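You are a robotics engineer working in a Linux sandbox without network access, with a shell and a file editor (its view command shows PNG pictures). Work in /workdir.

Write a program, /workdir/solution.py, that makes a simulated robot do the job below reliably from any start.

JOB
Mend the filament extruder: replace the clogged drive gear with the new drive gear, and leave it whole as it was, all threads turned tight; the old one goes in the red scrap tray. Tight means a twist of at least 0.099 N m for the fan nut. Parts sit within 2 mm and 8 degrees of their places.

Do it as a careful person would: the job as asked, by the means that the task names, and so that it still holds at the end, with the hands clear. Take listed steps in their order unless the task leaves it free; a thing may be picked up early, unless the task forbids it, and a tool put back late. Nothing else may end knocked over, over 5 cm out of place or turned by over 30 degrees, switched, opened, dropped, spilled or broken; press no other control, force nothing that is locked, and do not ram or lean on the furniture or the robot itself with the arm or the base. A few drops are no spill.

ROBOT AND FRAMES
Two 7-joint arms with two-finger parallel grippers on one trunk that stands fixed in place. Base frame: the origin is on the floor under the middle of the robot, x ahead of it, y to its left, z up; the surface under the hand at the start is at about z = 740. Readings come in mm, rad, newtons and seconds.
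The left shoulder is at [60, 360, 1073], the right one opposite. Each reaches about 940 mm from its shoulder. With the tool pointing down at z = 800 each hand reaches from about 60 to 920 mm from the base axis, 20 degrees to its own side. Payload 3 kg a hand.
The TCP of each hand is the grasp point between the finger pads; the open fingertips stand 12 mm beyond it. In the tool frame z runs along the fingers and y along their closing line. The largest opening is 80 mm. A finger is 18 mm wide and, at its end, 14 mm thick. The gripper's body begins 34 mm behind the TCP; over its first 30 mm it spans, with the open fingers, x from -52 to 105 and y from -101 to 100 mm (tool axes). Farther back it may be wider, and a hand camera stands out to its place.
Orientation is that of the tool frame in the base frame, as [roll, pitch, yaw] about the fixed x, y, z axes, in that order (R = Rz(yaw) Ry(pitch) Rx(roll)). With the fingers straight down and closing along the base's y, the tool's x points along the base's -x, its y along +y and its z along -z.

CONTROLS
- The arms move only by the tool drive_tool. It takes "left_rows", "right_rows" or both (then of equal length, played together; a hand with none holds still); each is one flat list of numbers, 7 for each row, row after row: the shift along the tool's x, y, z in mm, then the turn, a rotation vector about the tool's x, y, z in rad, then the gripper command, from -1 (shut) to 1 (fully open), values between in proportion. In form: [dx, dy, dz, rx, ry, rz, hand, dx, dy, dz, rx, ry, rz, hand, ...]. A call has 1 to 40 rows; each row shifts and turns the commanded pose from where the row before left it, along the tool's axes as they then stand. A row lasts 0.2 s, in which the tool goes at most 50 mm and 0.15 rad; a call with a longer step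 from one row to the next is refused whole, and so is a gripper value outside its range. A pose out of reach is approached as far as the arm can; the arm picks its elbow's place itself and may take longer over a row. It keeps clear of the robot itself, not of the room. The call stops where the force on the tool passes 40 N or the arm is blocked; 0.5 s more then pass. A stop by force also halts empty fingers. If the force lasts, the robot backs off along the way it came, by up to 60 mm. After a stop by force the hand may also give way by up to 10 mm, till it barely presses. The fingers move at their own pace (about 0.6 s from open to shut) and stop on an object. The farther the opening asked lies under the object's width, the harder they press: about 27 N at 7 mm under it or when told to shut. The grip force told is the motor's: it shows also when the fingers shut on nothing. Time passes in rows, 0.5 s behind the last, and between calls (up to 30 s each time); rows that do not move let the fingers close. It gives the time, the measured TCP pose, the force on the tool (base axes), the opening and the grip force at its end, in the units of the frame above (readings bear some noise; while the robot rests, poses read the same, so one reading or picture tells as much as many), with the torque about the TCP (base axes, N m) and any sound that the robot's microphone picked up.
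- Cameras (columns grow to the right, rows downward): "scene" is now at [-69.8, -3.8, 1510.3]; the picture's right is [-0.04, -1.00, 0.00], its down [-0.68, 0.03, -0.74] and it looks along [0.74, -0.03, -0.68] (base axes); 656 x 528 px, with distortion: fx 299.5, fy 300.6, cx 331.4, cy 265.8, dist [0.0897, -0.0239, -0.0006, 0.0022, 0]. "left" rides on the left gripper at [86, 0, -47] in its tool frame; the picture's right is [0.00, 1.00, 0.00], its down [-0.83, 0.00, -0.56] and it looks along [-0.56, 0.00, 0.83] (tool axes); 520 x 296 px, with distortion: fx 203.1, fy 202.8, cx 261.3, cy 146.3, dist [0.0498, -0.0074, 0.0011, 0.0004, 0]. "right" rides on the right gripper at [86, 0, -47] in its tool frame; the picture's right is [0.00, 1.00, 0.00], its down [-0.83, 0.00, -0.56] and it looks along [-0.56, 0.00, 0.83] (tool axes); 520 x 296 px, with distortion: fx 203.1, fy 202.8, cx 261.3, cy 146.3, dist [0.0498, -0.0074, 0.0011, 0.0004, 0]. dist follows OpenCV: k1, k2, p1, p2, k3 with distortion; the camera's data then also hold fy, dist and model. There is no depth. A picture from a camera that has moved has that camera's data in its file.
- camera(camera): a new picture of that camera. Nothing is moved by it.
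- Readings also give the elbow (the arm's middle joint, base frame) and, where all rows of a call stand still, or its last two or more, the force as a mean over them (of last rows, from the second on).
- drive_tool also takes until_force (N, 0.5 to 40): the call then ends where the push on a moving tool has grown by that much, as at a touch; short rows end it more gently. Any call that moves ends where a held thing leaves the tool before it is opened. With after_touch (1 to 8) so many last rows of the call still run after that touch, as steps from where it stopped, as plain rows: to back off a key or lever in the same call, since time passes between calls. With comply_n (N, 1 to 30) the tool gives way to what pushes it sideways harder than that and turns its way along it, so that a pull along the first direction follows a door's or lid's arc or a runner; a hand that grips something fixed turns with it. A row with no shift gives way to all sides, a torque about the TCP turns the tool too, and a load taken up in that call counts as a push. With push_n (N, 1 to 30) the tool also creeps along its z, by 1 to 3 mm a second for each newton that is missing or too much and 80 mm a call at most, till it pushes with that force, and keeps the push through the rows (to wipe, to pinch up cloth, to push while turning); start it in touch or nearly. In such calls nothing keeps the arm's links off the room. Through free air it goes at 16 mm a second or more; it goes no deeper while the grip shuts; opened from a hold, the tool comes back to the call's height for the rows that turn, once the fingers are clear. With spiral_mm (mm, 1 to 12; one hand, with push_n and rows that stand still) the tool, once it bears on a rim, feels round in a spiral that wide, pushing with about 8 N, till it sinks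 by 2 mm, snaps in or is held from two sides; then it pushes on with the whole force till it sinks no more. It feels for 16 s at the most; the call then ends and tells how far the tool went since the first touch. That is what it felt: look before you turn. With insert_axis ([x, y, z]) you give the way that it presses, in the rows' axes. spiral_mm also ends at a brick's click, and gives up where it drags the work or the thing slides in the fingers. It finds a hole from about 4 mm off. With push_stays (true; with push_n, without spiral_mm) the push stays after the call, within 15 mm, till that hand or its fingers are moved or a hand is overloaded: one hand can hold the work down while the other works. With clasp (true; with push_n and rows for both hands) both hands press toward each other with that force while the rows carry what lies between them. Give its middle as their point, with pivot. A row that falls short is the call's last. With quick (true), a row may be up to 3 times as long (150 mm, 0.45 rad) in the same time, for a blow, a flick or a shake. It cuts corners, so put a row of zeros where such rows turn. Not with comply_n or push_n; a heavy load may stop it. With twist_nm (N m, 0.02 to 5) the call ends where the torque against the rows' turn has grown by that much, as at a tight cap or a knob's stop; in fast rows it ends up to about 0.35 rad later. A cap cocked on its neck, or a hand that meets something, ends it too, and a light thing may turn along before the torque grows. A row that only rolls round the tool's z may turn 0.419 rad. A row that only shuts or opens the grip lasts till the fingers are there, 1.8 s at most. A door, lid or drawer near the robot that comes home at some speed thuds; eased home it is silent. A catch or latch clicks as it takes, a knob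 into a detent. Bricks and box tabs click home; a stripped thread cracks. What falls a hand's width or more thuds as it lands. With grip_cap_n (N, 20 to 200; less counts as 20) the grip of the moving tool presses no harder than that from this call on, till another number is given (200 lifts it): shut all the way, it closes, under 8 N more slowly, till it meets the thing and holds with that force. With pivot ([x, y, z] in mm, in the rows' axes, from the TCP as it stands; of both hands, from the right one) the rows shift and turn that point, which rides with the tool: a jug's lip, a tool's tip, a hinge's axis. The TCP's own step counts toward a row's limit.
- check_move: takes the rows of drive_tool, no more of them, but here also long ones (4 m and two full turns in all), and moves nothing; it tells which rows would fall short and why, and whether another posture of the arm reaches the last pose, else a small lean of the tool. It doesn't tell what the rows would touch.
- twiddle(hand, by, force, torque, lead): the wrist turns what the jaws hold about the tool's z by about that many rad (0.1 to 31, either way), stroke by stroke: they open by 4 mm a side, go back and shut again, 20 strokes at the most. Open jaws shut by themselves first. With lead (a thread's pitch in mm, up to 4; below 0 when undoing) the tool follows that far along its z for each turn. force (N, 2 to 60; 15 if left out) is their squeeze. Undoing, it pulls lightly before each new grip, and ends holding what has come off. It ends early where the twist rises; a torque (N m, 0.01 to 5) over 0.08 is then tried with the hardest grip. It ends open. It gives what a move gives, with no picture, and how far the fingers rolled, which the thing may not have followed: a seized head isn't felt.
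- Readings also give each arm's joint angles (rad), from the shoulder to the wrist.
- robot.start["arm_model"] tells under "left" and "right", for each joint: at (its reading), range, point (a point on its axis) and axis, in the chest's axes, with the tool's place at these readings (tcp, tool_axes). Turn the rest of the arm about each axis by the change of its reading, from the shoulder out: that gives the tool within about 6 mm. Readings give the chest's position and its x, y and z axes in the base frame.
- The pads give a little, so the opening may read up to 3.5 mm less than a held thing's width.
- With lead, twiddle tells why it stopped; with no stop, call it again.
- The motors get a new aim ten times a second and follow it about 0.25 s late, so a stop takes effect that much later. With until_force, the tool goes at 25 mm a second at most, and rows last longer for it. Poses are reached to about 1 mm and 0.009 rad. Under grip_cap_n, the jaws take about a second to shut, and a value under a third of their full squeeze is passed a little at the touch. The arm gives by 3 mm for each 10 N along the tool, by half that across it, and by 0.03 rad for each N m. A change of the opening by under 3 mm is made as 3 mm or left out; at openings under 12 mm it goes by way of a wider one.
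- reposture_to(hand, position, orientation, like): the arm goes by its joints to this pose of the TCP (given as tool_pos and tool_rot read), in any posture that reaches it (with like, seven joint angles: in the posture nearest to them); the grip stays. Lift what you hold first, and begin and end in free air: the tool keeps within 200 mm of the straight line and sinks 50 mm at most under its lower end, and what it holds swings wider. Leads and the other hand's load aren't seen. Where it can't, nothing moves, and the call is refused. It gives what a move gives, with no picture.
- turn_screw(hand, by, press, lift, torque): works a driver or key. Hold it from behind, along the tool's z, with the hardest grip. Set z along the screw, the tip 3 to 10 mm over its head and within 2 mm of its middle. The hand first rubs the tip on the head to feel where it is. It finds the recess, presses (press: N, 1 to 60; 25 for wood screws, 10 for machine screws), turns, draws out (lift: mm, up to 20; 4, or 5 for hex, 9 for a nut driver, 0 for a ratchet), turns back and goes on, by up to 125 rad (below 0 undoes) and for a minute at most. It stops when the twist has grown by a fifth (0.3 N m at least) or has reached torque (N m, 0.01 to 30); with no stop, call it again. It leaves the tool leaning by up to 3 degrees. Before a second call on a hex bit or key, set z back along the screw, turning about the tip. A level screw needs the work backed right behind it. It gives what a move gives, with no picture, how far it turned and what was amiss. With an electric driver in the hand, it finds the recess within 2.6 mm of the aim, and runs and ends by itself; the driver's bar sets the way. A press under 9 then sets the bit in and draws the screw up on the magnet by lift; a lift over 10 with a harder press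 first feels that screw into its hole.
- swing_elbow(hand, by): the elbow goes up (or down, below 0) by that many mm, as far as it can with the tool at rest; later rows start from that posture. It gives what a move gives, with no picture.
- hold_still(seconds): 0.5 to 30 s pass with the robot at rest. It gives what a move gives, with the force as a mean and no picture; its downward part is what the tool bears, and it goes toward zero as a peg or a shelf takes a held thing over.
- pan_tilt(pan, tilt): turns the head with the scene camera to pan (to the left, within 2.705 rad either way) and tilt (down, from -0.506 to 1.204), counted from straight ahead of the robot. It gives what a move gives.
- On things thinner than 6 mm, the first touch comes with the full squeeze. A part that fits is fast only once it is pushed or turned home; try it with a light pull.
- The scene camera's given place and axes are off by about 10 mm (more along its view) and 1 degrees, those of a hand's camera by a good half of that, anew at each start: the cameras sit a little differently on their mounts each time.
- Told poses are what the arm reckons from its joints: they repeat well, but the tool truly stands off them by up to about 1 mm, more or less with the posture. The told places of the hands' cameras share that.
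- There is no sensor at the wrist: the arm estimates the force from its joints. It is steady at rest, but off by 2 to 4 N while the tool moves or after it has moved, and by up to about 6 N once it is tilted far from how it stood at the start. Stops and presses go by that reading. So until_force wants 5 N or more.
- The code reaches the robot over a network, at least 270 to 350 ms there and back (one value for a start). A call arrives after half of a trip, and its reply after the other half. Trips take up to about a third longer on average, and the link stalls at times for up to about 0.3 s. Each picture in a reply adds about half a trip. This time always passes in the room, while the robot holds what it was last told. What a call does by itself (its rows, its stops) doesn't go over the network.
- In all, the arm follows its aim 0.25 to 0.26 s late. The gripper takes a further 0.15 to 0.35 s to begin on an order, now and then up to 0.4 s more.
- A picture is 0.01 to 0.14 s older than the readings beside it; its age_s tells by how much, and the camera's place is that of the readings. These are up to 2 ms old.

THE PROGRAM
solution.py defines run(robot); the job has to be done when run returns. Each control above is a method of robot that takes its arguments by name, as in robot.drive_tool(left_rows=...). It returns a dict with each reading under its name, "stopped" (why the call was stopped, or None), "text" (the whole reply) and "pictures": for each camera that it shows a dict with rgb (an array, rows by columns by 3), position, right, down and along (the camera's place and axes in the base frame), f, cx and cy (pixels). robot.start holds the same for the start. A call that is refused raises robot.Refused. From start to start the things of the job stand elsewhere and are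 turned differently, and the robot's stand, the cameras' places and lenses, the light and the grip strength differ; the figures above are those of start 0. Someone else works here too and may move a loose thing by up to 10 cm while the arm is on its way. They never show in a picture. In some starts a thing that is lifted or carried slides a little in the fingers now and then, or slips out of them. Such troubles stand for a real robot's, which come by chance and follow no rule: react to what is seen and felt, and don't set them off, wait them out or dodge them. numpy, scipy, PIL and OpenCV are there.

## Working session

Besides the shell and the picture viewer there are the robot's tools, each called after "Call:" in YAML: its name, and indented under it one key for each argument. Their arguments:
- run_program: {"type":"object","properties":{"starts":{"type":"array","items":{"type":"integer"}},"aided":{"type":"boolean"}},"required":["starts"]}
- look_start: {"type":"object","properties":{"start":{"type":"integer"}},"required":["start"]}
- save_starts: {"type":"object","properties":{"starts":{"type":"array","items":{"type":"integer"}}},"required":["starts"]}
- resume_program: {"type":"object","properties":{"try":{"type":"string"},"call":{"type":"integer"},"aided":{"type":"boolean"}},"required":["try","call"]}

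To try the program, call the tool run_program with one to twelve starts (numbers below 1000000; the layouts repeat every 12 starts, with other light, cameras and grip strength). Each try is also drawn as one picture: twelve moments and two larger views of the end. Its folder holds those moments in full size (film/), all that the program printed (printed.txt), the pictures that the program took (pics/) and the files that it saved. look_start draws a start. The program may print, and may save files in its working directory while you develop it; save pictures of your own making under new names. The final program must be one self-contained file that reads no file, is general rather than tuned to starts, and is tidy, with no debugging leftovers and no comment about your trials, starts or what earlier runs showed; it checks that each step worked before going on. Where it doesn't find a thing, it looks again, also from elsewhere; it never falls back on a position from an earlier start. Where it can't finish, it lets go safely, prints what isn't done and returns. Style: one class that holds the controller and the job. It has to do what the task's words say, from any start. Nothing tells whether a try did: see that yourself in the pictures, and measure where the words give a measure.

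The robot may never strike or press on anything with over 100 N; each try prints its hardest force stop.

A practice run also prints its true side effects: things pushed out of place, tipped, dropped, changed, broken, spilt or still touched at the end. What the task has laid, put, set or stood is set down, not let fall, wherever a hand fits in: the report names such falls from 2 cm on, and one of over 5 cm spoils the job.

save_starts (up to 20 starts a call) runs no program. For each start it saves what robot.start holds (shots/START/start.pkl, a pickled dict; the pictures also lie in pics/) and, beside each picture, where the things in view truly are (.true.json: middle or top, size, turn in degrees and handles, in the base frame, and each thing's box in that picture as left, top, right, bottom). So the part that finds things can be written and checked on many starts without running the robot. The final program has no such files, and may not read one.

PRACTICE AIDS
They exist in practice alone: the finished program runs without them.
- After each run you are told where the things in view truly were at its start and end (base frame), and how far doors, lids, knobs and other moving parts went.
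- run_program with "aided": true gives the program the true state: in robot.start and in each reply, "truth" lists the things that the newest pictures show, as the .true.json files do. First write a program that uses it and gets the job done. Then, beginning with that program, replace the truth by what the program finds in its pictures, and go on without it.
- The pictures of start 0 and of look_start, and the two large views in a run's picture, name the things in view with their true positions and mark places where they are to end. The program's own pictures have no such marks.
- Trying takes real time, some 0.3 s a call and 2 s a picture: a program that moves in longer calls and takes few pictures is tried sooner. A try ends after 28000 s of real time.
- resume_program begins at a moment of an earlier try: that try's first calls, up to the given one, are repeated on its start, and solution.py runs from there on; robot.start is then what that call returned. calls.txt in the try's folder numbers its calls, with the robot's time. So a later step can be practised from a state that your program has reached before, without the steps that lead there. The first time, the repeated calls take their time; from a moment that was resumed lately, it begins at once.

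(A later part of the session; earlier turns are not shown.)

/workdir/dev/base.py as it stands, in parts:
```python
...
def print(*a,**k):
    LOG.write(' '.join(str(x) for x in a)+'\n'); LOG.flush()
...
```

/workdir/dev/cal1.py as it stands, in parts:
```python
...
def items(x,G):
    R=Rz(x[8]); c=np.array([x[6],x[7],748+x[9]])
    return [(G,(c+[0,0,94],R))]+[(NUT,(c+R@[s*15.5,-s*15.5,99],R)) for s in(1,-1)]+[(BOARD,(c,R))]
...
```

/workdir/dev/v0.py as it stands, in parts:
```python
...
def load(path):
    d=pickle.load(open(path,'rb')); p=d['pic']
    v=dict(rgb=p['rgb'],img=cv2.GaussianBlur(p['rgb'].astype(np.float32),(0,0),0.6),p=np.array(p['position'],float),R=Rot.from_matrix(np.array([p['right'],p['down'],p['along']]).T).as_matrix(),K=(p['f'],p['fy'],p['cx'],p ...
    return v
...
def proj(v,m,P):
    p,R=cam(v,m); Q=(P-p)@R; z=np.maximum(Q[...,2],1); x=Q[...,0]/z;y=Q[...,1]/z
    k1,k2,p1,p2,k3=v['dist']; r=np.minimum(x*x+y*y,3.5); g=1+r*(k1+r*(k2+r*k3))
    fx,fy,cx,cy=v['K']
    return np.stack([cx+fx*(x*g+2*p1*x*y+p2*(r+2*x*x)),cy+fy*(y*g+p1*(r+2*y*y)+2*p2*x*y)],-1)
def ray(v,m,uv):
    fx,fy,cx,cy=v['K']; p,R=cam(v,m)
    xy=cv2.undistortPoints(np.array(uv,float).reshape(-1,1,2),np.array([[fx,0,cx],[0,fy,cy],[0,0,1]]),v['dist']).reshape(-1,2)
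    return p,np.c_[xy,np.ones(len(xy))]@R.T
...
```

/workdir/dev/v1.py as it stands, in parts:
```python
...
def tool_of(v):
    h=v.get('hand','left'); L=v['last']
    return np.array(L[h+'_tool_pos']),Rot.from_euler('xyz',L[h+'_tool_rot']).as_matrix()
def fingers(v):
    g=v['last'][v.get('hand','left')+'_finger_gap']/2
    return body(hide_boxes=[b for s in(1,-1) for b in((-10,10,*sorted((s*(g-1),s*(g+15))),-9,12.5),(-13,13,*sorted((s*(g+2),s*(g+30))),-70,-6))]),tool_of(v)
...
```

View /tmp/a.png

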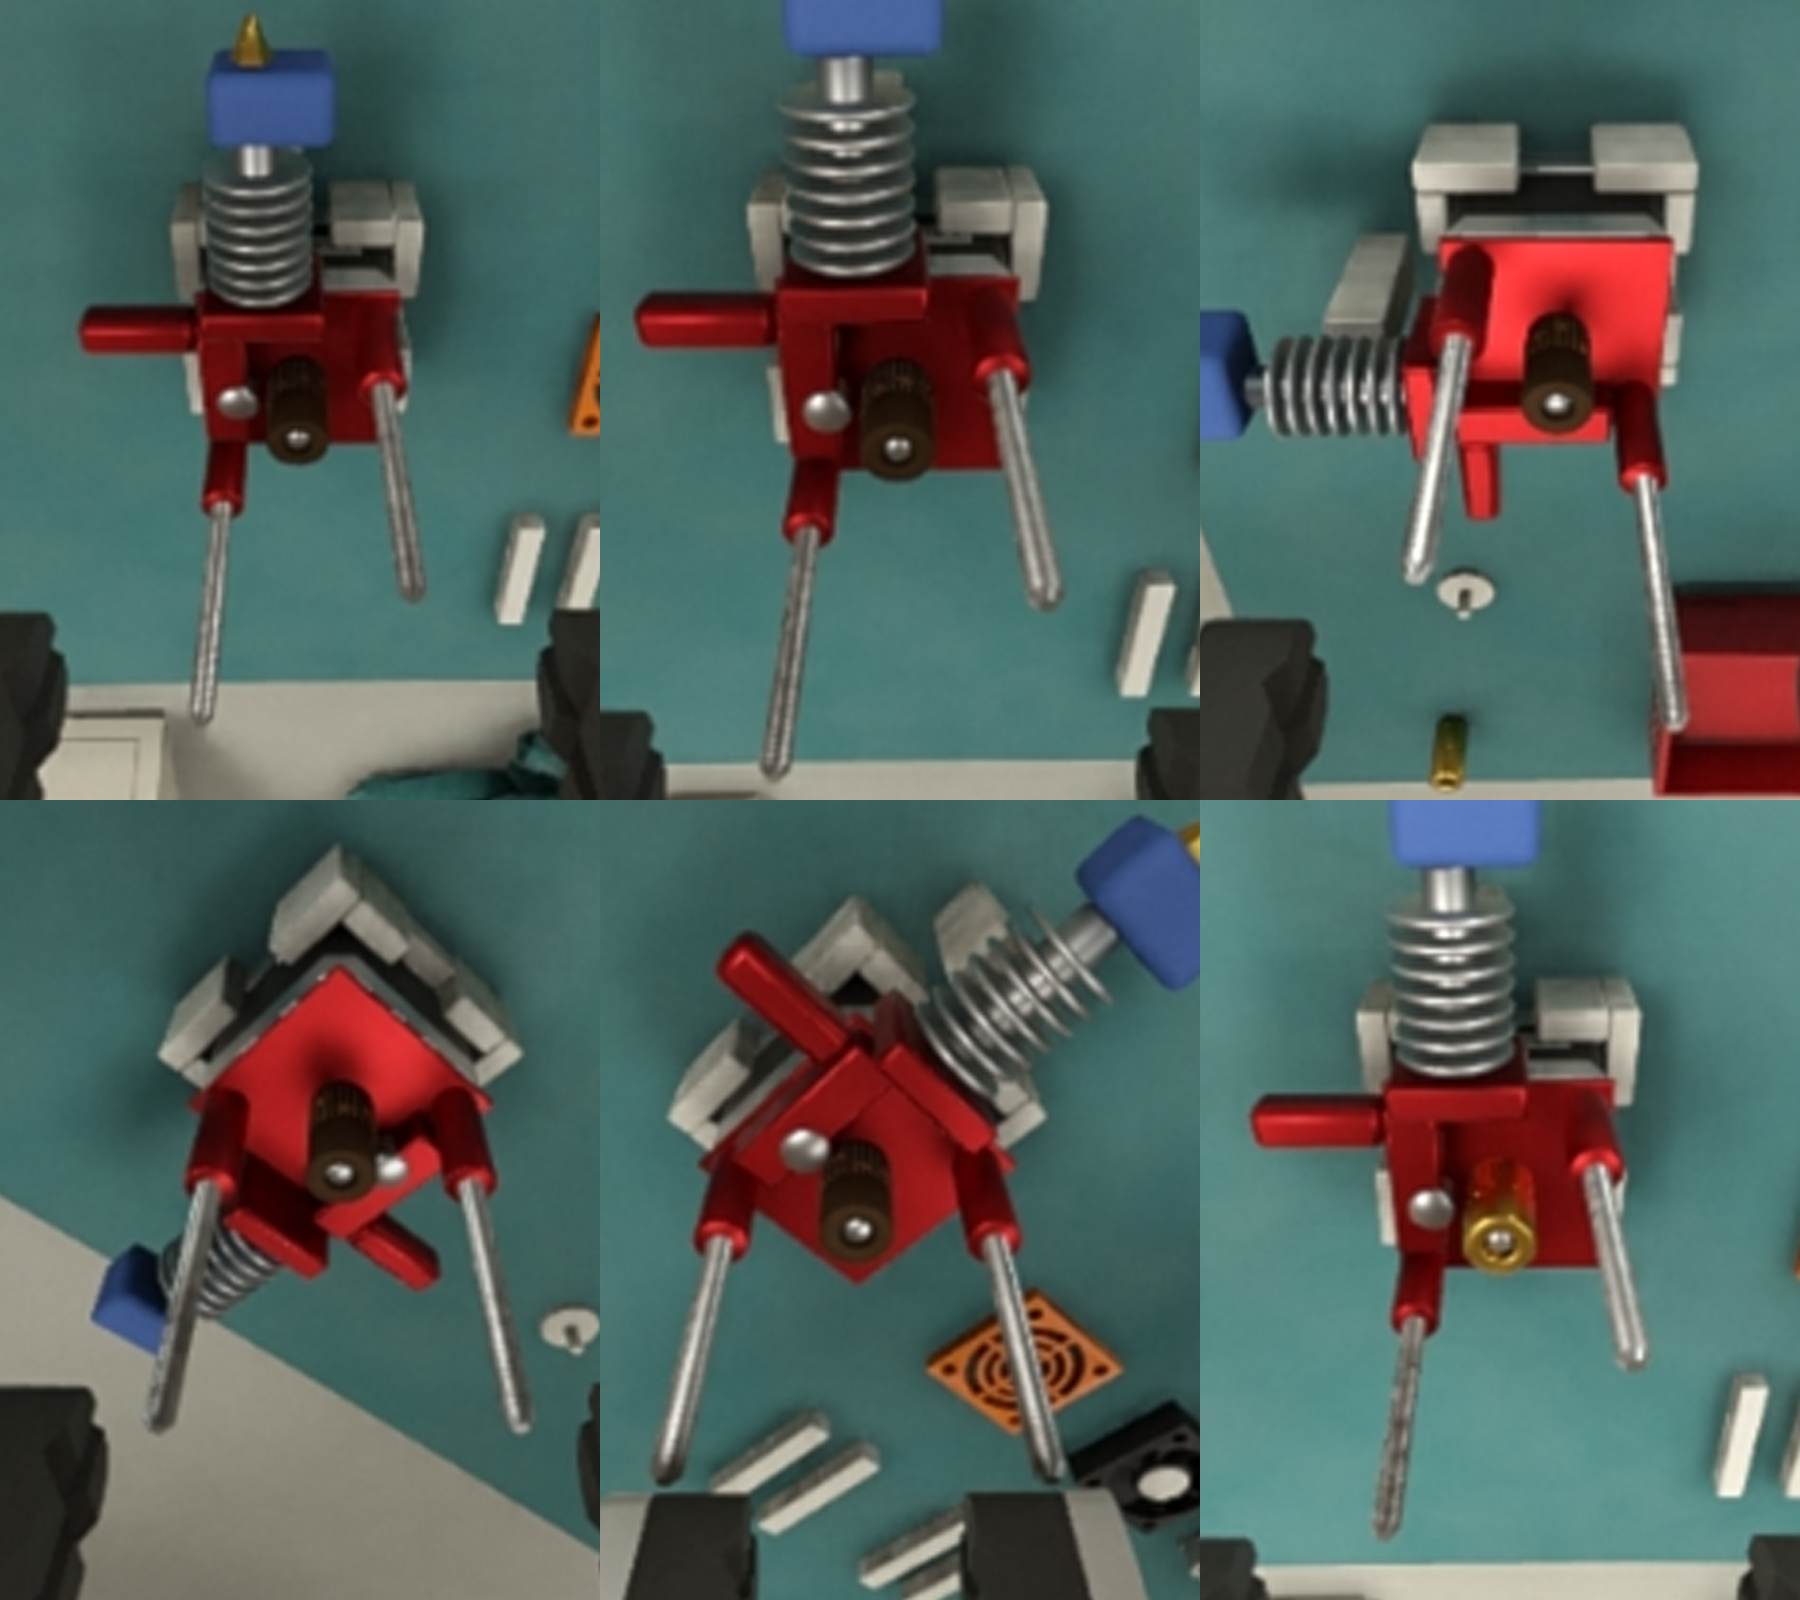

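```bash
cd /workdir; cat > dev/t.py <<'EOF'
import sys; sys.path.insert(0,'/workdir/dev')
from v1 import *
np.set_printoptions(precision=1,suppress=True)
cal=pickle.load(open('dev/cal.pkl','rb'))
x=cal['b7']; V=[load(f'runs/{f}.pkl') for f in('006_start7/g0','006_start7/g2','006_start7/g3','006_start7/g4','006_start7/g5','008_start7/new_done')]
O=np.array([x[6],x[7],748])
def r(u,w):
    k=int(u//600)+3*int(w//800); v=V[k]; c=proj(v,x,np.array([x[6]-12,x[7],790.]))
    p,d=ray(v,x,[((u%600-300)/3.8+c[0],(w%800-340)/3.8+c[1])]); return p,d[0]/np.linalg.norm(d[0])
def tri(n,*a):
    A=0;b=0
    for q in a:
        p,d=r(*q); M=np.eye(3)-np.outer(d,d); A=A+M;b=b+M@p
    P=np.linalg.solve(A,b); print(n,P-O,max(np.linalg.norm(np.cross(P-r(*q)[0],r(*q)[1])) for q in a).round(1))
def onz(n,z,*a):
    for q in a:
        p,d=r(*q); print(n,p+d*(748+z-p[2])/d[2]-O)
onz('cradle foot',0,(1428,125),(1518,125),(1592,125),(1685,125),(341,846),(856,895),(938,168),(1033,168),(1357,235),(1409,235))
tri('cradle top -x+y',(1046,203),(1413,165),(160,1054))
tri('cradle top in',(1520,192),(212,1010)) 
tri('cradle top +x+y',(1698,165),(345,893))
tri('plate -x+y',(1018,295),(1441,238),(193,1105))
tri('plate +x+y',(1672,238),(340,967),(858,1283))
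tri('plate +x-y',(492,1105),(700,1164))
tri('wall top -x+y',(926,290),(1408,368),(227,1219),(322,316))
tri('wall top +x+y',(926,318),(1432,368))
tri('wall top -x-y',(778,290),(893,1042),(313,1277))
tri('arm top +x+y',(1609,412),(423,1138),(778,1186))
tri('arm top +x-y',(1606,442),(440,1158),(752,1160))
tri('arm top -x-y',(333,1232),(863,1048))
tri('lever tip',(645,327),(1484,515),(432,1275),(735,958))
tri('idler',(826,410),(237,402),(390,1166),(806,1150))
tri('postA',(1002,372),(1457,337),(212,1180),(995,1238))
tri('studA',(1046,598),(1416,572),(157,1420),(1052,1470))
tri('studB',(776,768),(1677,720),(519,1420),(667,1470))
tri('shaft',(897,448),(1556,403),(340,1171),(857,1229))
tri('nozzle',(252,15),(1452,-0+800)) 
tri('blue top +x+y',(332,143),(1250,335),(1200,975))
tri('blue top +x-y',(212,143),(1243,432),(1088,892))
tri('peg',(1466,592),(572,1330))
tri('rail',(1149,590),(826,1424),(541,528))
tri('rail far',(1146,696),(742,1492),(523,623))
EOF
python3 dev/t.py
```

```text
cradle foot [-28.7  26.7   0. ]
cradle foot [-9.3 26.7  0. ]
cradle foot [ 6.6 26.6  0. ]
cradle foot [26.7 26.5  0. ]
cradle foot [25.4 25.7  0. ]
cradle foot [-28.9 -27.7   0. ]
cradle foot [-28.9   8.1   0. ]
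cradle foot [-28.7  27.8   0. ]
cradle foot [-48.   -0.1   0. ]
cradle foot [-35.9  -0.1   0. ]
cradle top -x+y [-28.8  26.8  21.2] 0.4
cradle top in [-7.3 27.3 32.3] 1.0
cradle top +x+y [25.6 25.6 22.8] 1.6
plate -x+y [-20.8  20.5  40.9] 1.2
plate +x+y [19.3 20.1 39.2] 0.4
plate +x-y [ 18.9 -21.6  39.5] 0.3
wall top -x+y [-27.4   3.8  55. ] 0.6
wall top +x+y [-23.    3.9  55. ] 0.3
wall top -x-y [-27.8 -18.7  54.8] 0.5
arm top +x+y [  8.2 -12.   48.7] 1.2
arm top +x-y [  7.4 -18.6  49. ] 1.5
arm top -x-y [-21.6 -18.7  47.1] 0.2
lever tip [-17.2 -42.7  46.6] 1.0
idler [ -1.1 -13.2  48.2] 0.6
postA [-17.1  15.1  61.4] 0.6
studA [-17.2  15.  105.2] 0.5
studB [ 14.2 -16.3 105.1] 0.7
shaft [-1.5 -0.7 59.3] 0.3
nozzle [-59.6 -10.7 -28.7] 0.5
blue top +x+y [-56.   -8.6  58.7] 31.3
blue top +x-y [-60.1 -14.3  51.6] 0.5
peg [ -31.8 -131.9    2.7] 0.4
rail [84.3 71.1 11.5] 3.2
rail far [123.3  72.3  16.7] 3.6
```

```bash
cd /workdir; cat > dev/vis.py <<'EOF'
from types import SimpleNamespace as Record

import cv2
import numpy as np
from scipy.optimize import least_squares
from scipy.spatial.transform import Rotation

UP = np.array([0.0, 0.0, 1.0])


def turned(vector):
    return Rotation.from_rotvec(vector).as_matrix()


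def yawed(angle):
    return turned(UP * angle)


# ---------------------------------------------------------------- shapes

def line(a, b, step=2.0):
    """Points along a straight edge, each with the edge's direction."""
    a, b = np.array(a, float), np.array(b, float)
    length = np.linalg.norm(b - a)
    n = max(2, int(length / step))
    along = (np.arange(n)[:, None] + 0.5) / n
    return np.c_[a + along * (b - a), np.tile((b - a) / length, (n, 1))]


def ring(x, y, z, radius):
    n = max(12, int(radius) * 4)
    a = (np.arange(n) + 0.5) * 2 * np.pi / n
    return np.c_[x + radius * np.cos(a), y + radius * np.sin(a), np.full(n, z), -np.sin(a), np.cos(a), 0 * a]


def box_edges(box, step=2.0):
    low, high = box[0::2], box[1::2]
    edges = []
    for k in range(3):
        i, j = (k + 1) % 3, (k + 2) % 3
        if high[k] - low[k] > 2.5:
            for u in {low[i], high[i]}:
                for v in {low[j], high[j]}:
                    a, b = np.zeros(3), np.zeros(3)
                    a[[i, j, k]] = u, v, low[k] + 0.7
                    b[[i, j, k]] = u, v, high[k] - 0.7
                    edges.append(line(a, b, step))
    return np.vstack(edges)


def shape(boxes=(), rods=(), marks=(), dull_boxes=(), dull_rods=()):
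    """A solid of boxes (x0, x1, y0, y1, z0, z1) and upright rods (x, y, radius, z0, z1).

    Marks are further edges; dull pieces hide what is behind them, but have no edges to go by.
    """
    edges = [np.zeros((0, 6)), *marks, *(box_edges(b) for b in boxes)]
    edges += [ring(x, y, z, r) for x, y, r, *ends in rods for z in ends]
    return Record(edges=np.vstack(edges), sides=list(rods),
                  boxes=np.array([*boxes, *dull_boxes], float).reshape(-1, 6),
                  rods=np.array([*rods, *dull_rods], float).reshape(-1, 5))


def outline(solid, eye):
    edges = [solid.edges]
    for x, y, r, z0, z1 in solid.sides:
        distance = np.hypot(eye[0] - x, eye[1] - y)
        if distance > 1.5 * r:
            for side in (-1, 1):
                a = np.arctan2(eye[1] - y, eye[0] - x) + side * np.arccos(r / distance)
                u, v = x + r * np.cos(a), y + r * np.sin(a)
                edges.append(line((u, v, z0 + 0.7), (u, v, z1 - 0.7), 1.5))
    return np.vstack(edges)


def hides(solid, points, eye, grow=-0.15):
    """Which of the points the solid hides from the eye (all in the solid's frame)."""
    ray = eye - points
    ray = np.where(abs(ray) < 1e-9, 1e-9, ray)
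    hidden = np.zeros(len(points), bool)
    for box in solid.boxes:
        a, b = (box[0::2] - grow - points) / ray, (box[1::2] + grow - points) / ray
        hidden |= np.maximum(np.minimum(a, b).max(1), 0) < np.minimum(np.maximum(a, b).min(1), 1)
    flat = (ray[:, :2] ** 2).sum(1)
    for x, y, r, z0, z1 in solid.rods:
        off = points[:, :2] - (x, y)
        half = (off * ray[:, :2]).sum(1)
        root = np.sqrt(np.maximum(half ** 2 - flat * ((off ** 2).sum(1) - (r + grow) ** 2), 0))
        a, b = (z0 - grow - points[:, 2]) / ray[:, 2], (z1 + grow - points[:, 2]) / ray[:, 2]
        enter = np.maximum(np.maximum((-half - root) / flat, np.minimum(a, b)), 0)
        hidden |= enter < np.minimum(np.minimum((-half + root) / flat, np.maximum(a, b)), 1)
    return hidden


def placed(solid, pos, rot):
    return Record(solid=solid, pos=np.array(pos, float), rot=rot)


def covered(things, points, eye, grow):
    hidden = np.zeros(len(points), bool)
    for t in things:
        hidden |= hides(t.solid, (points - t.pos) @ t.rot, (eye - t.pos) @ t.rot, grow)
    return hidden


def fingers(gap):
    boxes = []
    for side in (-1, 1):
        for width, inner, outer, back, front in ((10, -0.5, 15, -9, 12.5), (13, 4, 27, -45, -6)):
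            boxes.append((-width, width, *sorted((side * (gap / 2 + inner), side * (gap / 2 + outer))), back, front))
    return shape(dull_boxes=boxes)


# ---------------------------------------------------------------- pictures

def make_view(picture, mount, blockers=()):
    image = cv2.GaussianBlur(picture["rgb"].astype(np.float32), (0, 0), 0.6)
    axes = np.array([picture["right"], picture["down"], picture["along"]]).T
    view = Record(image=image, blockers=list(blockers), dist=np.array(picture["dist"], float),
                  slope=(cv2.Sobel(image, -1, 1, 0) / 8, cv2.Sobel(image, -1, 0, 1) / 8),
                  lens=np.array([[picture["f"], 0, picture["cx"]], [0, picture["fy"], picture["cy"]], [0, 0, 1]]),
                  told=(np.array(picture["position"], float), Rotation.from_matrix(axes).as_matrix()))
    return remount(view, mount)


def remount(view, mount):
    """Puts the camera where it sits by the mount's error: a shift and a turn in its own axes."""
    pos, axes = view.told
    view.eye, view.axes = pos + axes @ mount[:3], axes @ turned(mount[3:])
    return view


def project(view, points):
    local = (points - view.eye) @ view.axes
    depth = np.maximum(local[..., 2], 1.0)
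    x, y = local[..., 0] / depth, local[..., 1] / depth
    k1, k2, p1, p2, k3 = view.dist
    r = np.minimum(x * x + y * y, 3.5)
    gain = 1 + r * (k1 + r * (k2 + r * k3))
    flat = np.stack([x * gain + 2 * p1 * x * y + p2 * (r + 2 * x * x),
                     y * gain + 2 * p2 * x * y + p1 * (r + 2 * y * y)], -1)
    return flat * np.diag(view.lens)[:2] + view.lens[:2, 2]


def on_level(view, pixels, z):
    flat = cv2.undistortPoints(np.array(pixels, float).reshape(-1, 1, 2), view.lens, view.dist).reshape(-1, 2)
    rays = np.c_[flat, np.ones(len(flat))] @ view.axes.T
    return view.eye + rays * (z - view.eye[2]) / np.minimum(rays[:, 2:], -1e-3)


def sample(image, pixels, mode=cv2.INTER_LINEAR):
    pixels = pixels.astype(np.float32)
    return cv2.remap(image, pixels[..., 0], pixels[..., 1], mode, borderMode=cv2.BORDER_REPLICATE)


def in_picture(view, pixels):
    height, width = view.image.shape[:2]
    return (pixels > 2).all(-1) & (pixels < (width - 3, height - 3)).all(-1)


def seen_edges(view, thing, others=()):
    """The thing's edge points that show in the view, with their pixels and the normals there."""
    eye = (view.eye - thing.pos) @ thing.rot
    edges = outline(thing.solid, eye)
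    edges = edges[~hides(thing.solid, edges[:, :3], eye)]
    points = edges[:, :3] @ thing.rot.T + thing.pos
    pixels = project(view, points)
    shows = in_picture(view, pixels) & ~covered([*others, *view.blockers], points, view.eye, 0.5)
    edges, points, pixels = edges[shows], points[shows], pixels[shows]
    along = project(view, points + 0.1 * edges[:, 3:] @ thing.rot.T) - pixels
    return edges[:, :3], pixels, along[:, ::-1] * (1, -1) / (np.linalg.norm(along, axis=1)[:, None] + 1e-9)


def edge_score(view, pixels, normals):
    """How well rows of pixels lie on edges of the picture that run the expected way."""
    gx, gy = (sample(slope, pixels) for slope in view.slope)
    nx, ny = normals[..., :1].astype(np.float32), normals[..., 1:].astype(np.float32)
    across = np.sqrt(((gx * nx + gy * ny) ** 2).sum(-1))
    along = np.sqrt(((gx * ny - gy * nx) ** 2).sum(-1))
    return ((across - 0.6 * along) / (across + along + 10)).mean(-1)


def nearest_edges(view, pixels, normals, reach):
    """Where the picture has an edge along each normal, and how much that is worth."""
    steps = np.arange(-reach - 1, reach + 1.01, 0.5)
    track = pixels[:, None] + steps[:, None] * normals[:, None]
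    aside = (normals[:, ::-1] * (0.8, -0.8))[:, None]
    colours = sum(sample(view.image, track + k * aside, cv2.INTER_CUBIC) for k in (-1, 0, 1)) / 3
    slope = np.linalg.norm(colours[:, 2:] - colours[:, :-2], axis=2)
    before, peak, after, steps = slope[:, :-2], slope[:, 1:-1], slope[:, 2:], steps[2:-2]
    merit = (peak >= before) * (peak >= after) * np.minimum(peak, 60) * np.exp(-(steps / reach) ** 2)
    best = np.arange(len(pixels)), merit.argmax(1)
    bend = np.minimum(before[best] - 2 * peak[best] + after[best], -1e-6)
    weight = np.clip((peak[best] - 3) / 15, 0, 1) * (merit[best] > 0)
    offset = np.where(weight > 0, steps[best[1]] + 0.25 * (before[best] - after[best]) / bend, 0)
    return pixels + offset[:, None] * normals, weight
EOF
cat > dev/dv.py <<'EOF'
import sys,pickle; sys.path.insert(0,'/workdir/dev')
from vis import *
np.set_printoptions(precision=2,suppress=True,linewidth=150)
def load(f,m=np.zeros(6),hand=None):
    d=pickle.load(open(f,'rb')); L=d['last']; h=hand or d.get('cam','left')
    tp,tr=np.array(L[h+'_tool_pos']),Rotation.from_euler('xyz',L[h+'_tool_rot']).as_matrix()
    v=make_view(d['pic'],m,[placed(fingers(L[h+'_finger_gap']),tp,tr)]); v.rgb=d['pic']['rgb']; v.name=f; v.truth=d.get('truth'); v.tool=(tp,tr); v.gap=L[h+'_finger_gap']
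    return v
def draw(v,things,sc=3,c=None,size=(600,700)):
    if c is None: M=np.array([[sc,0,0],[0,sc,0.]]); size=(int(v.rgb.shape[1]*sc),int(v.rgb.shape[0]*sc))
    else:
        c=project(v,np.array(c,float)); M=np.array([[sc,0,size[0]/2-sc*c[0]],[0,sc,size[1]/2-sc*c[1]]])
    im=cv2.warpAffine(v.rgb,M,size,flags=cv2.INTER_CUBIC)
    for k,t in enumerate(things):
        for q in seen_edges(v,t,things[:k]+things[k+1:])[1]: cv2.circle(im,tuple(np.round((q*sc+M[:,2])*16).astype(int)),12,(0,255,0) if k%2 else (255,255,0),-1,cv2.LINE_AA,4)
    return im
def sheet(ims,cols,out='/tmp/a.png'):
    ims=list(ims)+[ims[0]*0]*(-len(ims)%cols)
    cv2.imwrite(out,np.vstack([np.hstack(ims[i:i+cols]) for i in range(0,len(ims),cols)])[:,:,::-1])
def rect(v,C,z,hx,hy,sc,st=10):
    X,Y=np.meshgrid(np.arange(hx[1],hx[0],-1/sc),np.arange(hy[1],hy[0],-1/sc),indexing='ij')
    im=sample(v.rgb,project(v,np.stack([X+C[0],Y+C[1],0*X+z],-1)),cv2.INTER_CUBIC); o=im.copy()
    for k in range(int(np.ceil(hx[0]/st))*st,int(hx[1])+1,st):
        r=int(round((hx[1]-k)*sc)); cv2.line(o,(0,r),(o.shape[1],r),(255,255,0),1); cv2.putText(im,str(k),(0,r),0,0.35,(255,255,255))
    for k in range(int(np.ceil(hy[0]/st))*st,int(hy[1])+1,st):
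        c=int(round((hy[1]-k)*sc)); cv2.line(o,(c,0),(c,o.shape[0]),(255,255,0),1); cv2.putText(im,str(k),(c,10),0,0.35,(255,255,255))
    return cv2.addWeighted(o,0.2,im,0.8,0)
EOF
cat > dev/t.py <<'EOF'
from dv import *
cal=pickle.load(open('dev/cal.pkl','rb')); x=cal['b7']; C=x[6:8]+[-1.4,-.6]
A=[rect(load(f'runs/{f}.pkl',x[:6]),C,z,(70,140),(40,260),4) for f in('006_start7/heat_down','008_start7/guard_pre') for z in(748,760)]
B=[rect(load(f'runs/{f}.pkl',x[:6]),C,748,hx,hy,4) for f,hx,hy in(('006_start7/nutB_down',(-125,-55),(60,280)),('008_start7/new_pre',(-80,-10),(-220,0)))]
sheet(A+B,2)
EOF
python3 dev/t.py
```

```text
Traceback (most recent call last):
  File "/workdir/dev/t.py", line 4, in <module>
    B=[rect(load(f'runs/{f}.pkl',x[:6]),C,748,hx,hy,4) for f,hx,hy in(('006_start7/nutB_down',(-125,-55),(60,280)),('008_start7/new_pre',(-80,-10),(-220,0)))]
            ~~~~^^^^^^^^^^^^^^^^^^^^^^^
  File "/workdir/dev/dv.py", line 5, in load
    d=pickle.load(open(f,'rb')); L=d['last']; h=hand or d.get('cam','left')
                  ~~~~^^^^^^^^
FileNotFoundError: [Errno 2] No such file or directory: 'runs/008_start7/new_pre.pkl'
```

View /tmp/a.png

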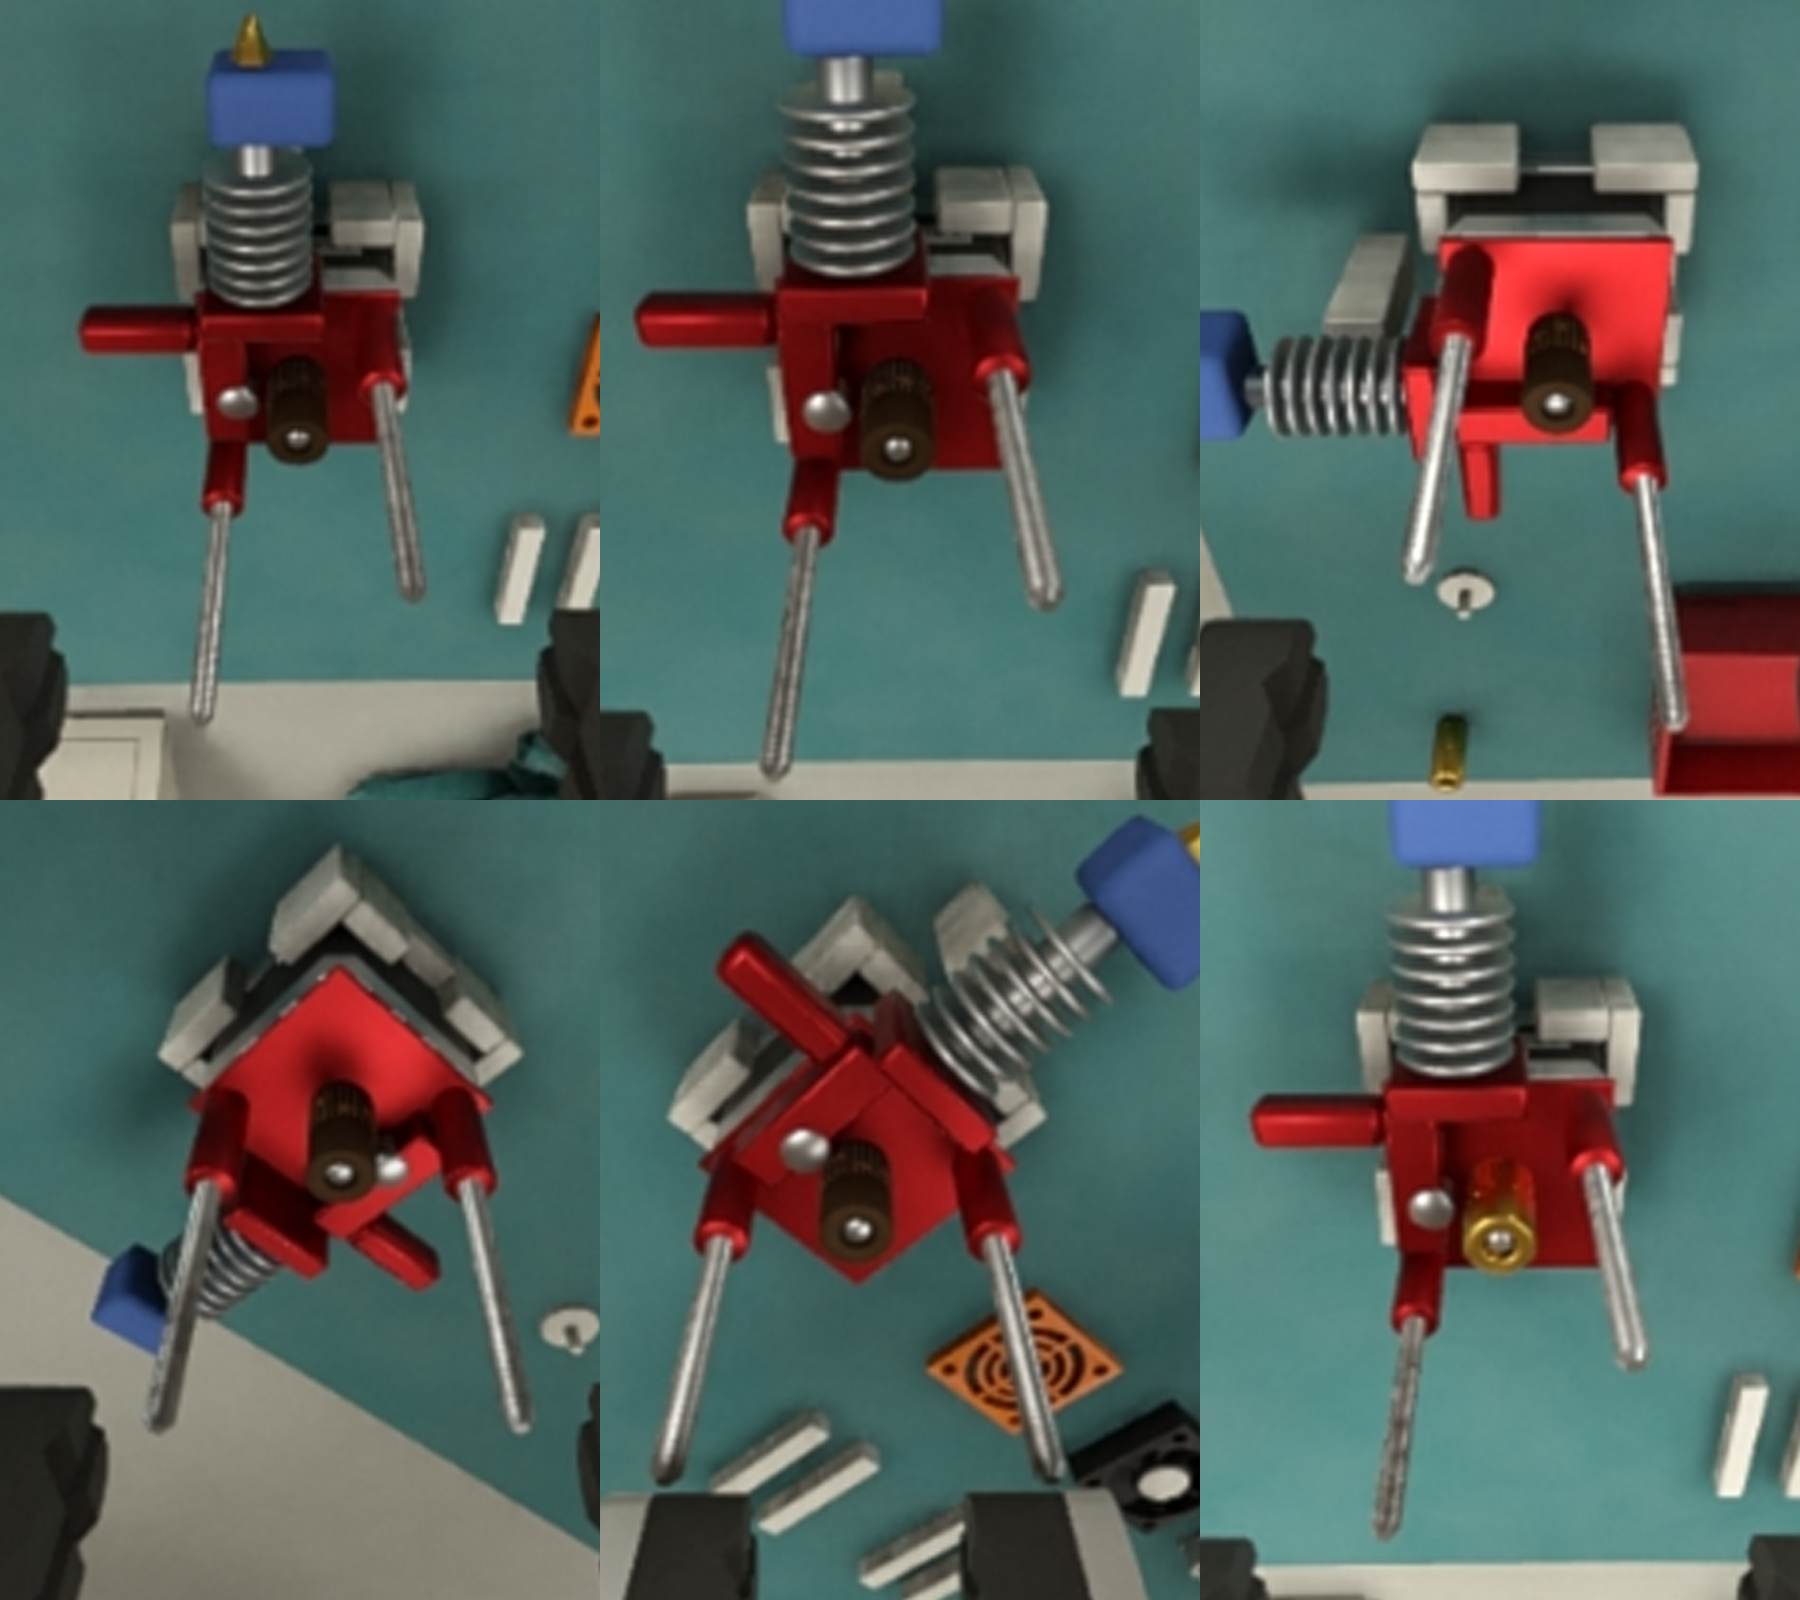

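```bash
cd /workdir; sed -i "s#008_start7/new_pre#008_start7/new _pre#" dev/t.py; rm /tmp/a.png; python3 dev/t.py
```

```text
(no output)
```

View /tmp/a.png

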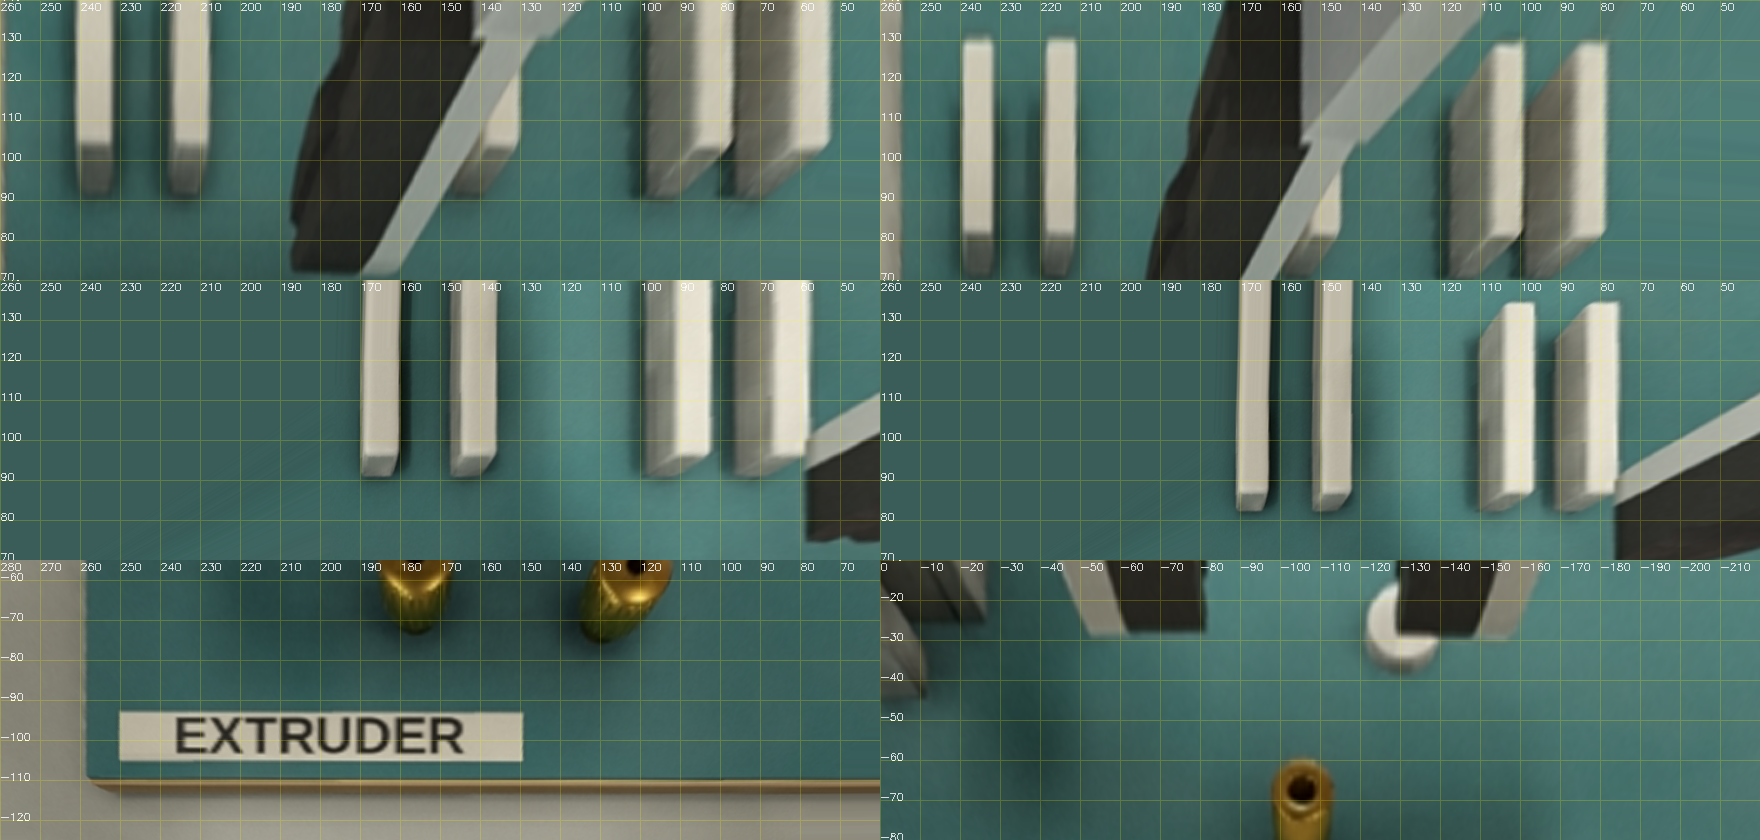

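```bash
cd /workdir; cat > dev/refine.py <<'EOF'
from dv import *
from scipy.sparse import lil_matrix
P0=dict(co=27.3,ci=22.3,cs=8,ch=22,pl=20.5,pz=40,wx0=-26.2,wx1=-21.5,wy0=-18.2,wy1=4.4,wz=55,ax0=-20.,ax1=9.,ay0=-18,ay1=-11.5,az=48,
 sx0=-46.6,sx1=-34.5,sy0=-12.5,sy1=.5,bx0=-70,bx1=-58.7,by0=-14,by1=5.5,bz0=41,bz1=53,postr=3.6,studr=2.,tip=104,
 rx0=91,rx1=149,rw=4,rg=11,ry=85,rp=70,rh=7,lx0=-105,lx1=-93,ly0=150,ly1=251,px=-30,py=-130,pr=8.5,ph=2.5,ex0=-110,ex1=190,ey0=-260,ey1=260,
 vx0=-19,vx1=-13,vy=-43,vz0=42,vz1=48)
def prims(p):
    g=Record(**p); B=[]
    for a in(1,-1):
        for b in(1,-1):
            B+=[(*sorted((a*g.cs,a*g.co)),*sorted((b*g.ci,b*g.co)),0,g.ch),(*sorted((a*g.ci,a*g.co)),*sorted((b*g.cs,b*g.ci)),0,g.ch)]
    B+=[(-g.pl,g.pl,-g.pl,g.pl,g.pz,g.pz),(g.wx0,g.wx1,g.wy0,g.wy1,40,g.wz),(g.ax0,g.ax1,g.ay0,g.ay1,40,g.az),(g.sx0,g.sx1,g.sy0,g.sy1,0,38),(g.bx0,g.bx1,g.by0,g.by1,g.bz0,g.bz1),(g.vx0,g.vx1,g.vy,-20,g.vz0,g.vz1)]
    B+=[(g.rx0,g.rx1,g.ry+k*g.rp+s*g.rg-g.rw,g.ry+k*g.rp+s*g.rg+g.rw,0,g.rh) for k in range(3) for s in(1,-1)]
    B+=[(g.lx0,g.lx1,g.ly0,g.ly1,0,0),(g.ex0,g.ex1,g.ey0,g.ey1,0,0)]
    R=[(s*15.5,-s*15.5,r,a,b) for s in(1,-1) for r,a,b in((g.postr,40,63),(g.studr,63,g.tip))]+[(g.px,g.py,g.pr,0,g.ph)]
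    return B,R
DULL=[(-20.4,20.4,-20.4,20.4,0,39.9),(-54,-26.5,-15,1.5,39,56),(-59,-54,-10,-4,44,50)]
def station(p):
    B,R=prims(p); return shape(B,R,dull_boxes=DULL)
def arcs(r,z):
    c=ring(0,0,z,r); return c[(abs(c[:,:2])>1.4).all(1)]
GUARD=shape([(-20,20,-20,20,0,5)],marks=[arcs(r,5) for r in(17.5,13.35,11.65,8.85,7.15,4.35)]+[ring(a*15.5,b*15.5,5,2.5) for a in(1,-1) for b in(1,-1)])
def dull(stage):
    B=[(-20,20,-20,20,z0,z1) for z0,z1,k in((63,74,1),(84,94,3)) if stage>=k]
    R=[(s*15.5,-s*15.5,r,z0,z1) for s in(1,-1) for r,z0,z1,k in((6,74,84,2),(8,99,112,5)) if stage>=k]+[(0,0,6,40,61)]
    return shape(dull_boxes=B,dull_rods=R)
if __name__=='__main__':
    cal=pickle.load(open('dev/cal.pkl','rb')); V=[]
    for s in(0,1,2,7):
        for i in range(7): V.append((load(f'runs/004_start{s}/v{i}.pkl',cal[s][:6]),cal[s][6:8],5))
    for s,off in((1,(-.5,-.3)),(7,(-1.2,-.5))):
        x=cal['b%d'%s]
        for n,st in[('g%d'%i,0) for i in range(6)]+[('h%d'%i,1) for i in range(3)]+[('s0',4),('s1',4),('fan_gone',2)]: V.append((load(f'runs/006_start{s}/{n}.pkl',x[:6]),x[6:8]+off,st))
    p=dict(P0); keys=list(p); X=np.zeros((len(V),6))
    def pose(k,x): return np.r_[V[k][1],748]+x[:3],turned(x[3:])
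    for it,reach in enumerate((3,2.5,2,1.5,1.5,1.5)):
        S=station(p); rows=[]
        for k,(v,C,st) in enumerate(V):
            c,R=pose(k,X[k]); T=[placed(S,c,R),placed(dull(st),c,R)]+([placed(GUARD,c+R@[0,0,94],R)] if st>=4 else [])
            for j in(0,2)[:len(T)-1]:
                L,uv,n=seen_edges(v,T[j],T[:j]+T[j+1:]); q,w=nearest_edges(v,uv,n,reach if j==0 else 1.5); L=L+[0,0,94*(j==2)]
                D=np.zeros((len(L),3,len(keys)))
                if j==0:
                    B,Rd=prims(p); B=np.array(B,float); Rd=np.array(Rd,float)
                    for i,key in enumerate(keys):
                        B2,R2=prims({**p,key:p[key]+.01}); dB=(np.array(B2)-B)*100; dR=(np.array(R2)-Rd)*100
                        for b,d in zip(B,dB):
                            if d.any():
                                ins=((L>=b[0::2]-1e-6)&(L<=b[1::2]+1e-6)).all(1)
                                for c6 in np.nonzero(d)[0]: D[ins&(abs(L[:,c6//2]-b[c6])<1e-6),c6//2,i]=d[c6]
                        for r,d in zip(Rd,dR):
                            if d.any():
                                o=L[:,:2]-r[:2]; ins=abs(np.hypot(*o.T)-r[2])<1e-6
                                D[ins,:2,i]=d[:2]+d[2]*o[ins]/r[2]; D[ins&(abs(L[:,2]-r[4])<1e-6),2,i]=d[4]
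                W=L@R.T+c; G=np.stack([((project(v,W+e*.01)-uv)*n).sum(1)*100 for e in np.eye(3)],1)
                J=np.zeros((len(L),len(keys)+6*len(V))); J[:,:len(keys)]=np.einsum('ni,nik->nk',G,D)
                J[:,len(keys)+6*k:len(keys)+6*k+6]=np.c_[G,np.cross(W-c,G)]
                rows.append((J,((q-uv)*n).sum(1),w*(np.where(abs(L[:,:2]).max(1)>109,.4,1))))
        J,r,w=(np.concatenate(a) for a in zip(*rows)); d=np.zeros(J.shape[1])
        pri=np.r_[np.full(len(keys),1/3.),np.tile([1/1.,1/1.,1/1.,1/.004,1/.004,1/.004],len(V))]**2; cur=np.r_[[p[k]-P0[k] for k in keys],X.ravel()]
        for _ in range(6):
            ww=w/(1+((r-J@d)/(reach/4))**2)/0.6**2; H=J.T@(J*ww[:,None])+np.diag(pri); d=np.linalg.solve(H,J.T@(ww*r)-pri*cur)
        for i,k in enumerate(keys): p[k]+=d[i]
        X+=d[len(keys):].reshape(-1,6); print(it,np.median(abs(r-J@d)[w>.3]))
    print({k:round(float(x),2) for k,x in p.items()}); print('view pose sd',X.std(0)*[1,1,1,1e3,1e3,1e3],X.mean(0)*[1,1,1,1e3,1e3,1e3])
    pickle.dump(p,open('dev/model.pkl','wb')); S=station(p); ims=[]
    for k in(3,40,43,44,45,48):
        v,C,st=V[k]; c,R=pose(k,X[k]); ims.append(draw(v,[placed(S,c,R),placed(dull(st),c,R)]+([placed(GUARD,c+R@[0,0,94],R)] if st>=4 else []),3.4,c+[-15,0,45],(560,660)))
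    sheet(ims,3)
EOF
rm /tmp/a.png; time python3 dev/refine.py
```

```text
0 0.20332494114266658
1 0.18706251822745953
2 0.17546218650675655
3 0.16695611001843172
4 0.16357408920026553
5 0.16210888978137572
{'co': 27.45, 'ci': 21.8, 'cs': 7.69, 'ch': 21.75, 'pl': 20.98, 'pz': 39.37, 'wx0': -26.6, 'wx1': -21.21, 'wy0': -17.68, 'wy1': 4.64, 'wz': 55.64, 'ax0': -19.3, 'ax1': 10.05, 'ay0': -19.69, 'ay1': -10.86, 'az': 48.66, 'sx0': -45.87, 'sx1': -34.08, 'sy0': -12.68, 'sy1': 0.8, 'bx0': -69.57, 'bx1': -58.08, 'by0': -13.31, 'by1': 5.57, 'bz0': 39.3, 'bz1': 53.12, 'postr': 4.27, 'studr': 1.59, 'tip': 103.57, 'rx0': 90.55, 'rx1': 140.95, 'rw': 4.04, 'rg': 11.02, 'ry': 85.05, 'rp': 70.34, 'rh': 7.06, 'lx0': -105.0, 'lx1': -93.0, 'ly0': 150.0, 'ly1': 251.0, 'px': -29.93, 'py': -129.64, 'pr': 8.9, 'ph': 3.15, 'ex0': -108.54, 'ex1': 188.88, 'ey0': -258.52, 'ey1': 258.99, 'vx0': -19.03, 'vx1': -12.72, 'vy': -42.2, 'vz0': 40.94, 'vz1': 48.5}
view pose sd [0.34 0.24 0.24 2.26 3.32 2.43] [-0.21 -0.02  0.42 -0.35 -0.93 -0.04]
real	0m15.949s
user	0m21.341s
sys	0m1.746s
```

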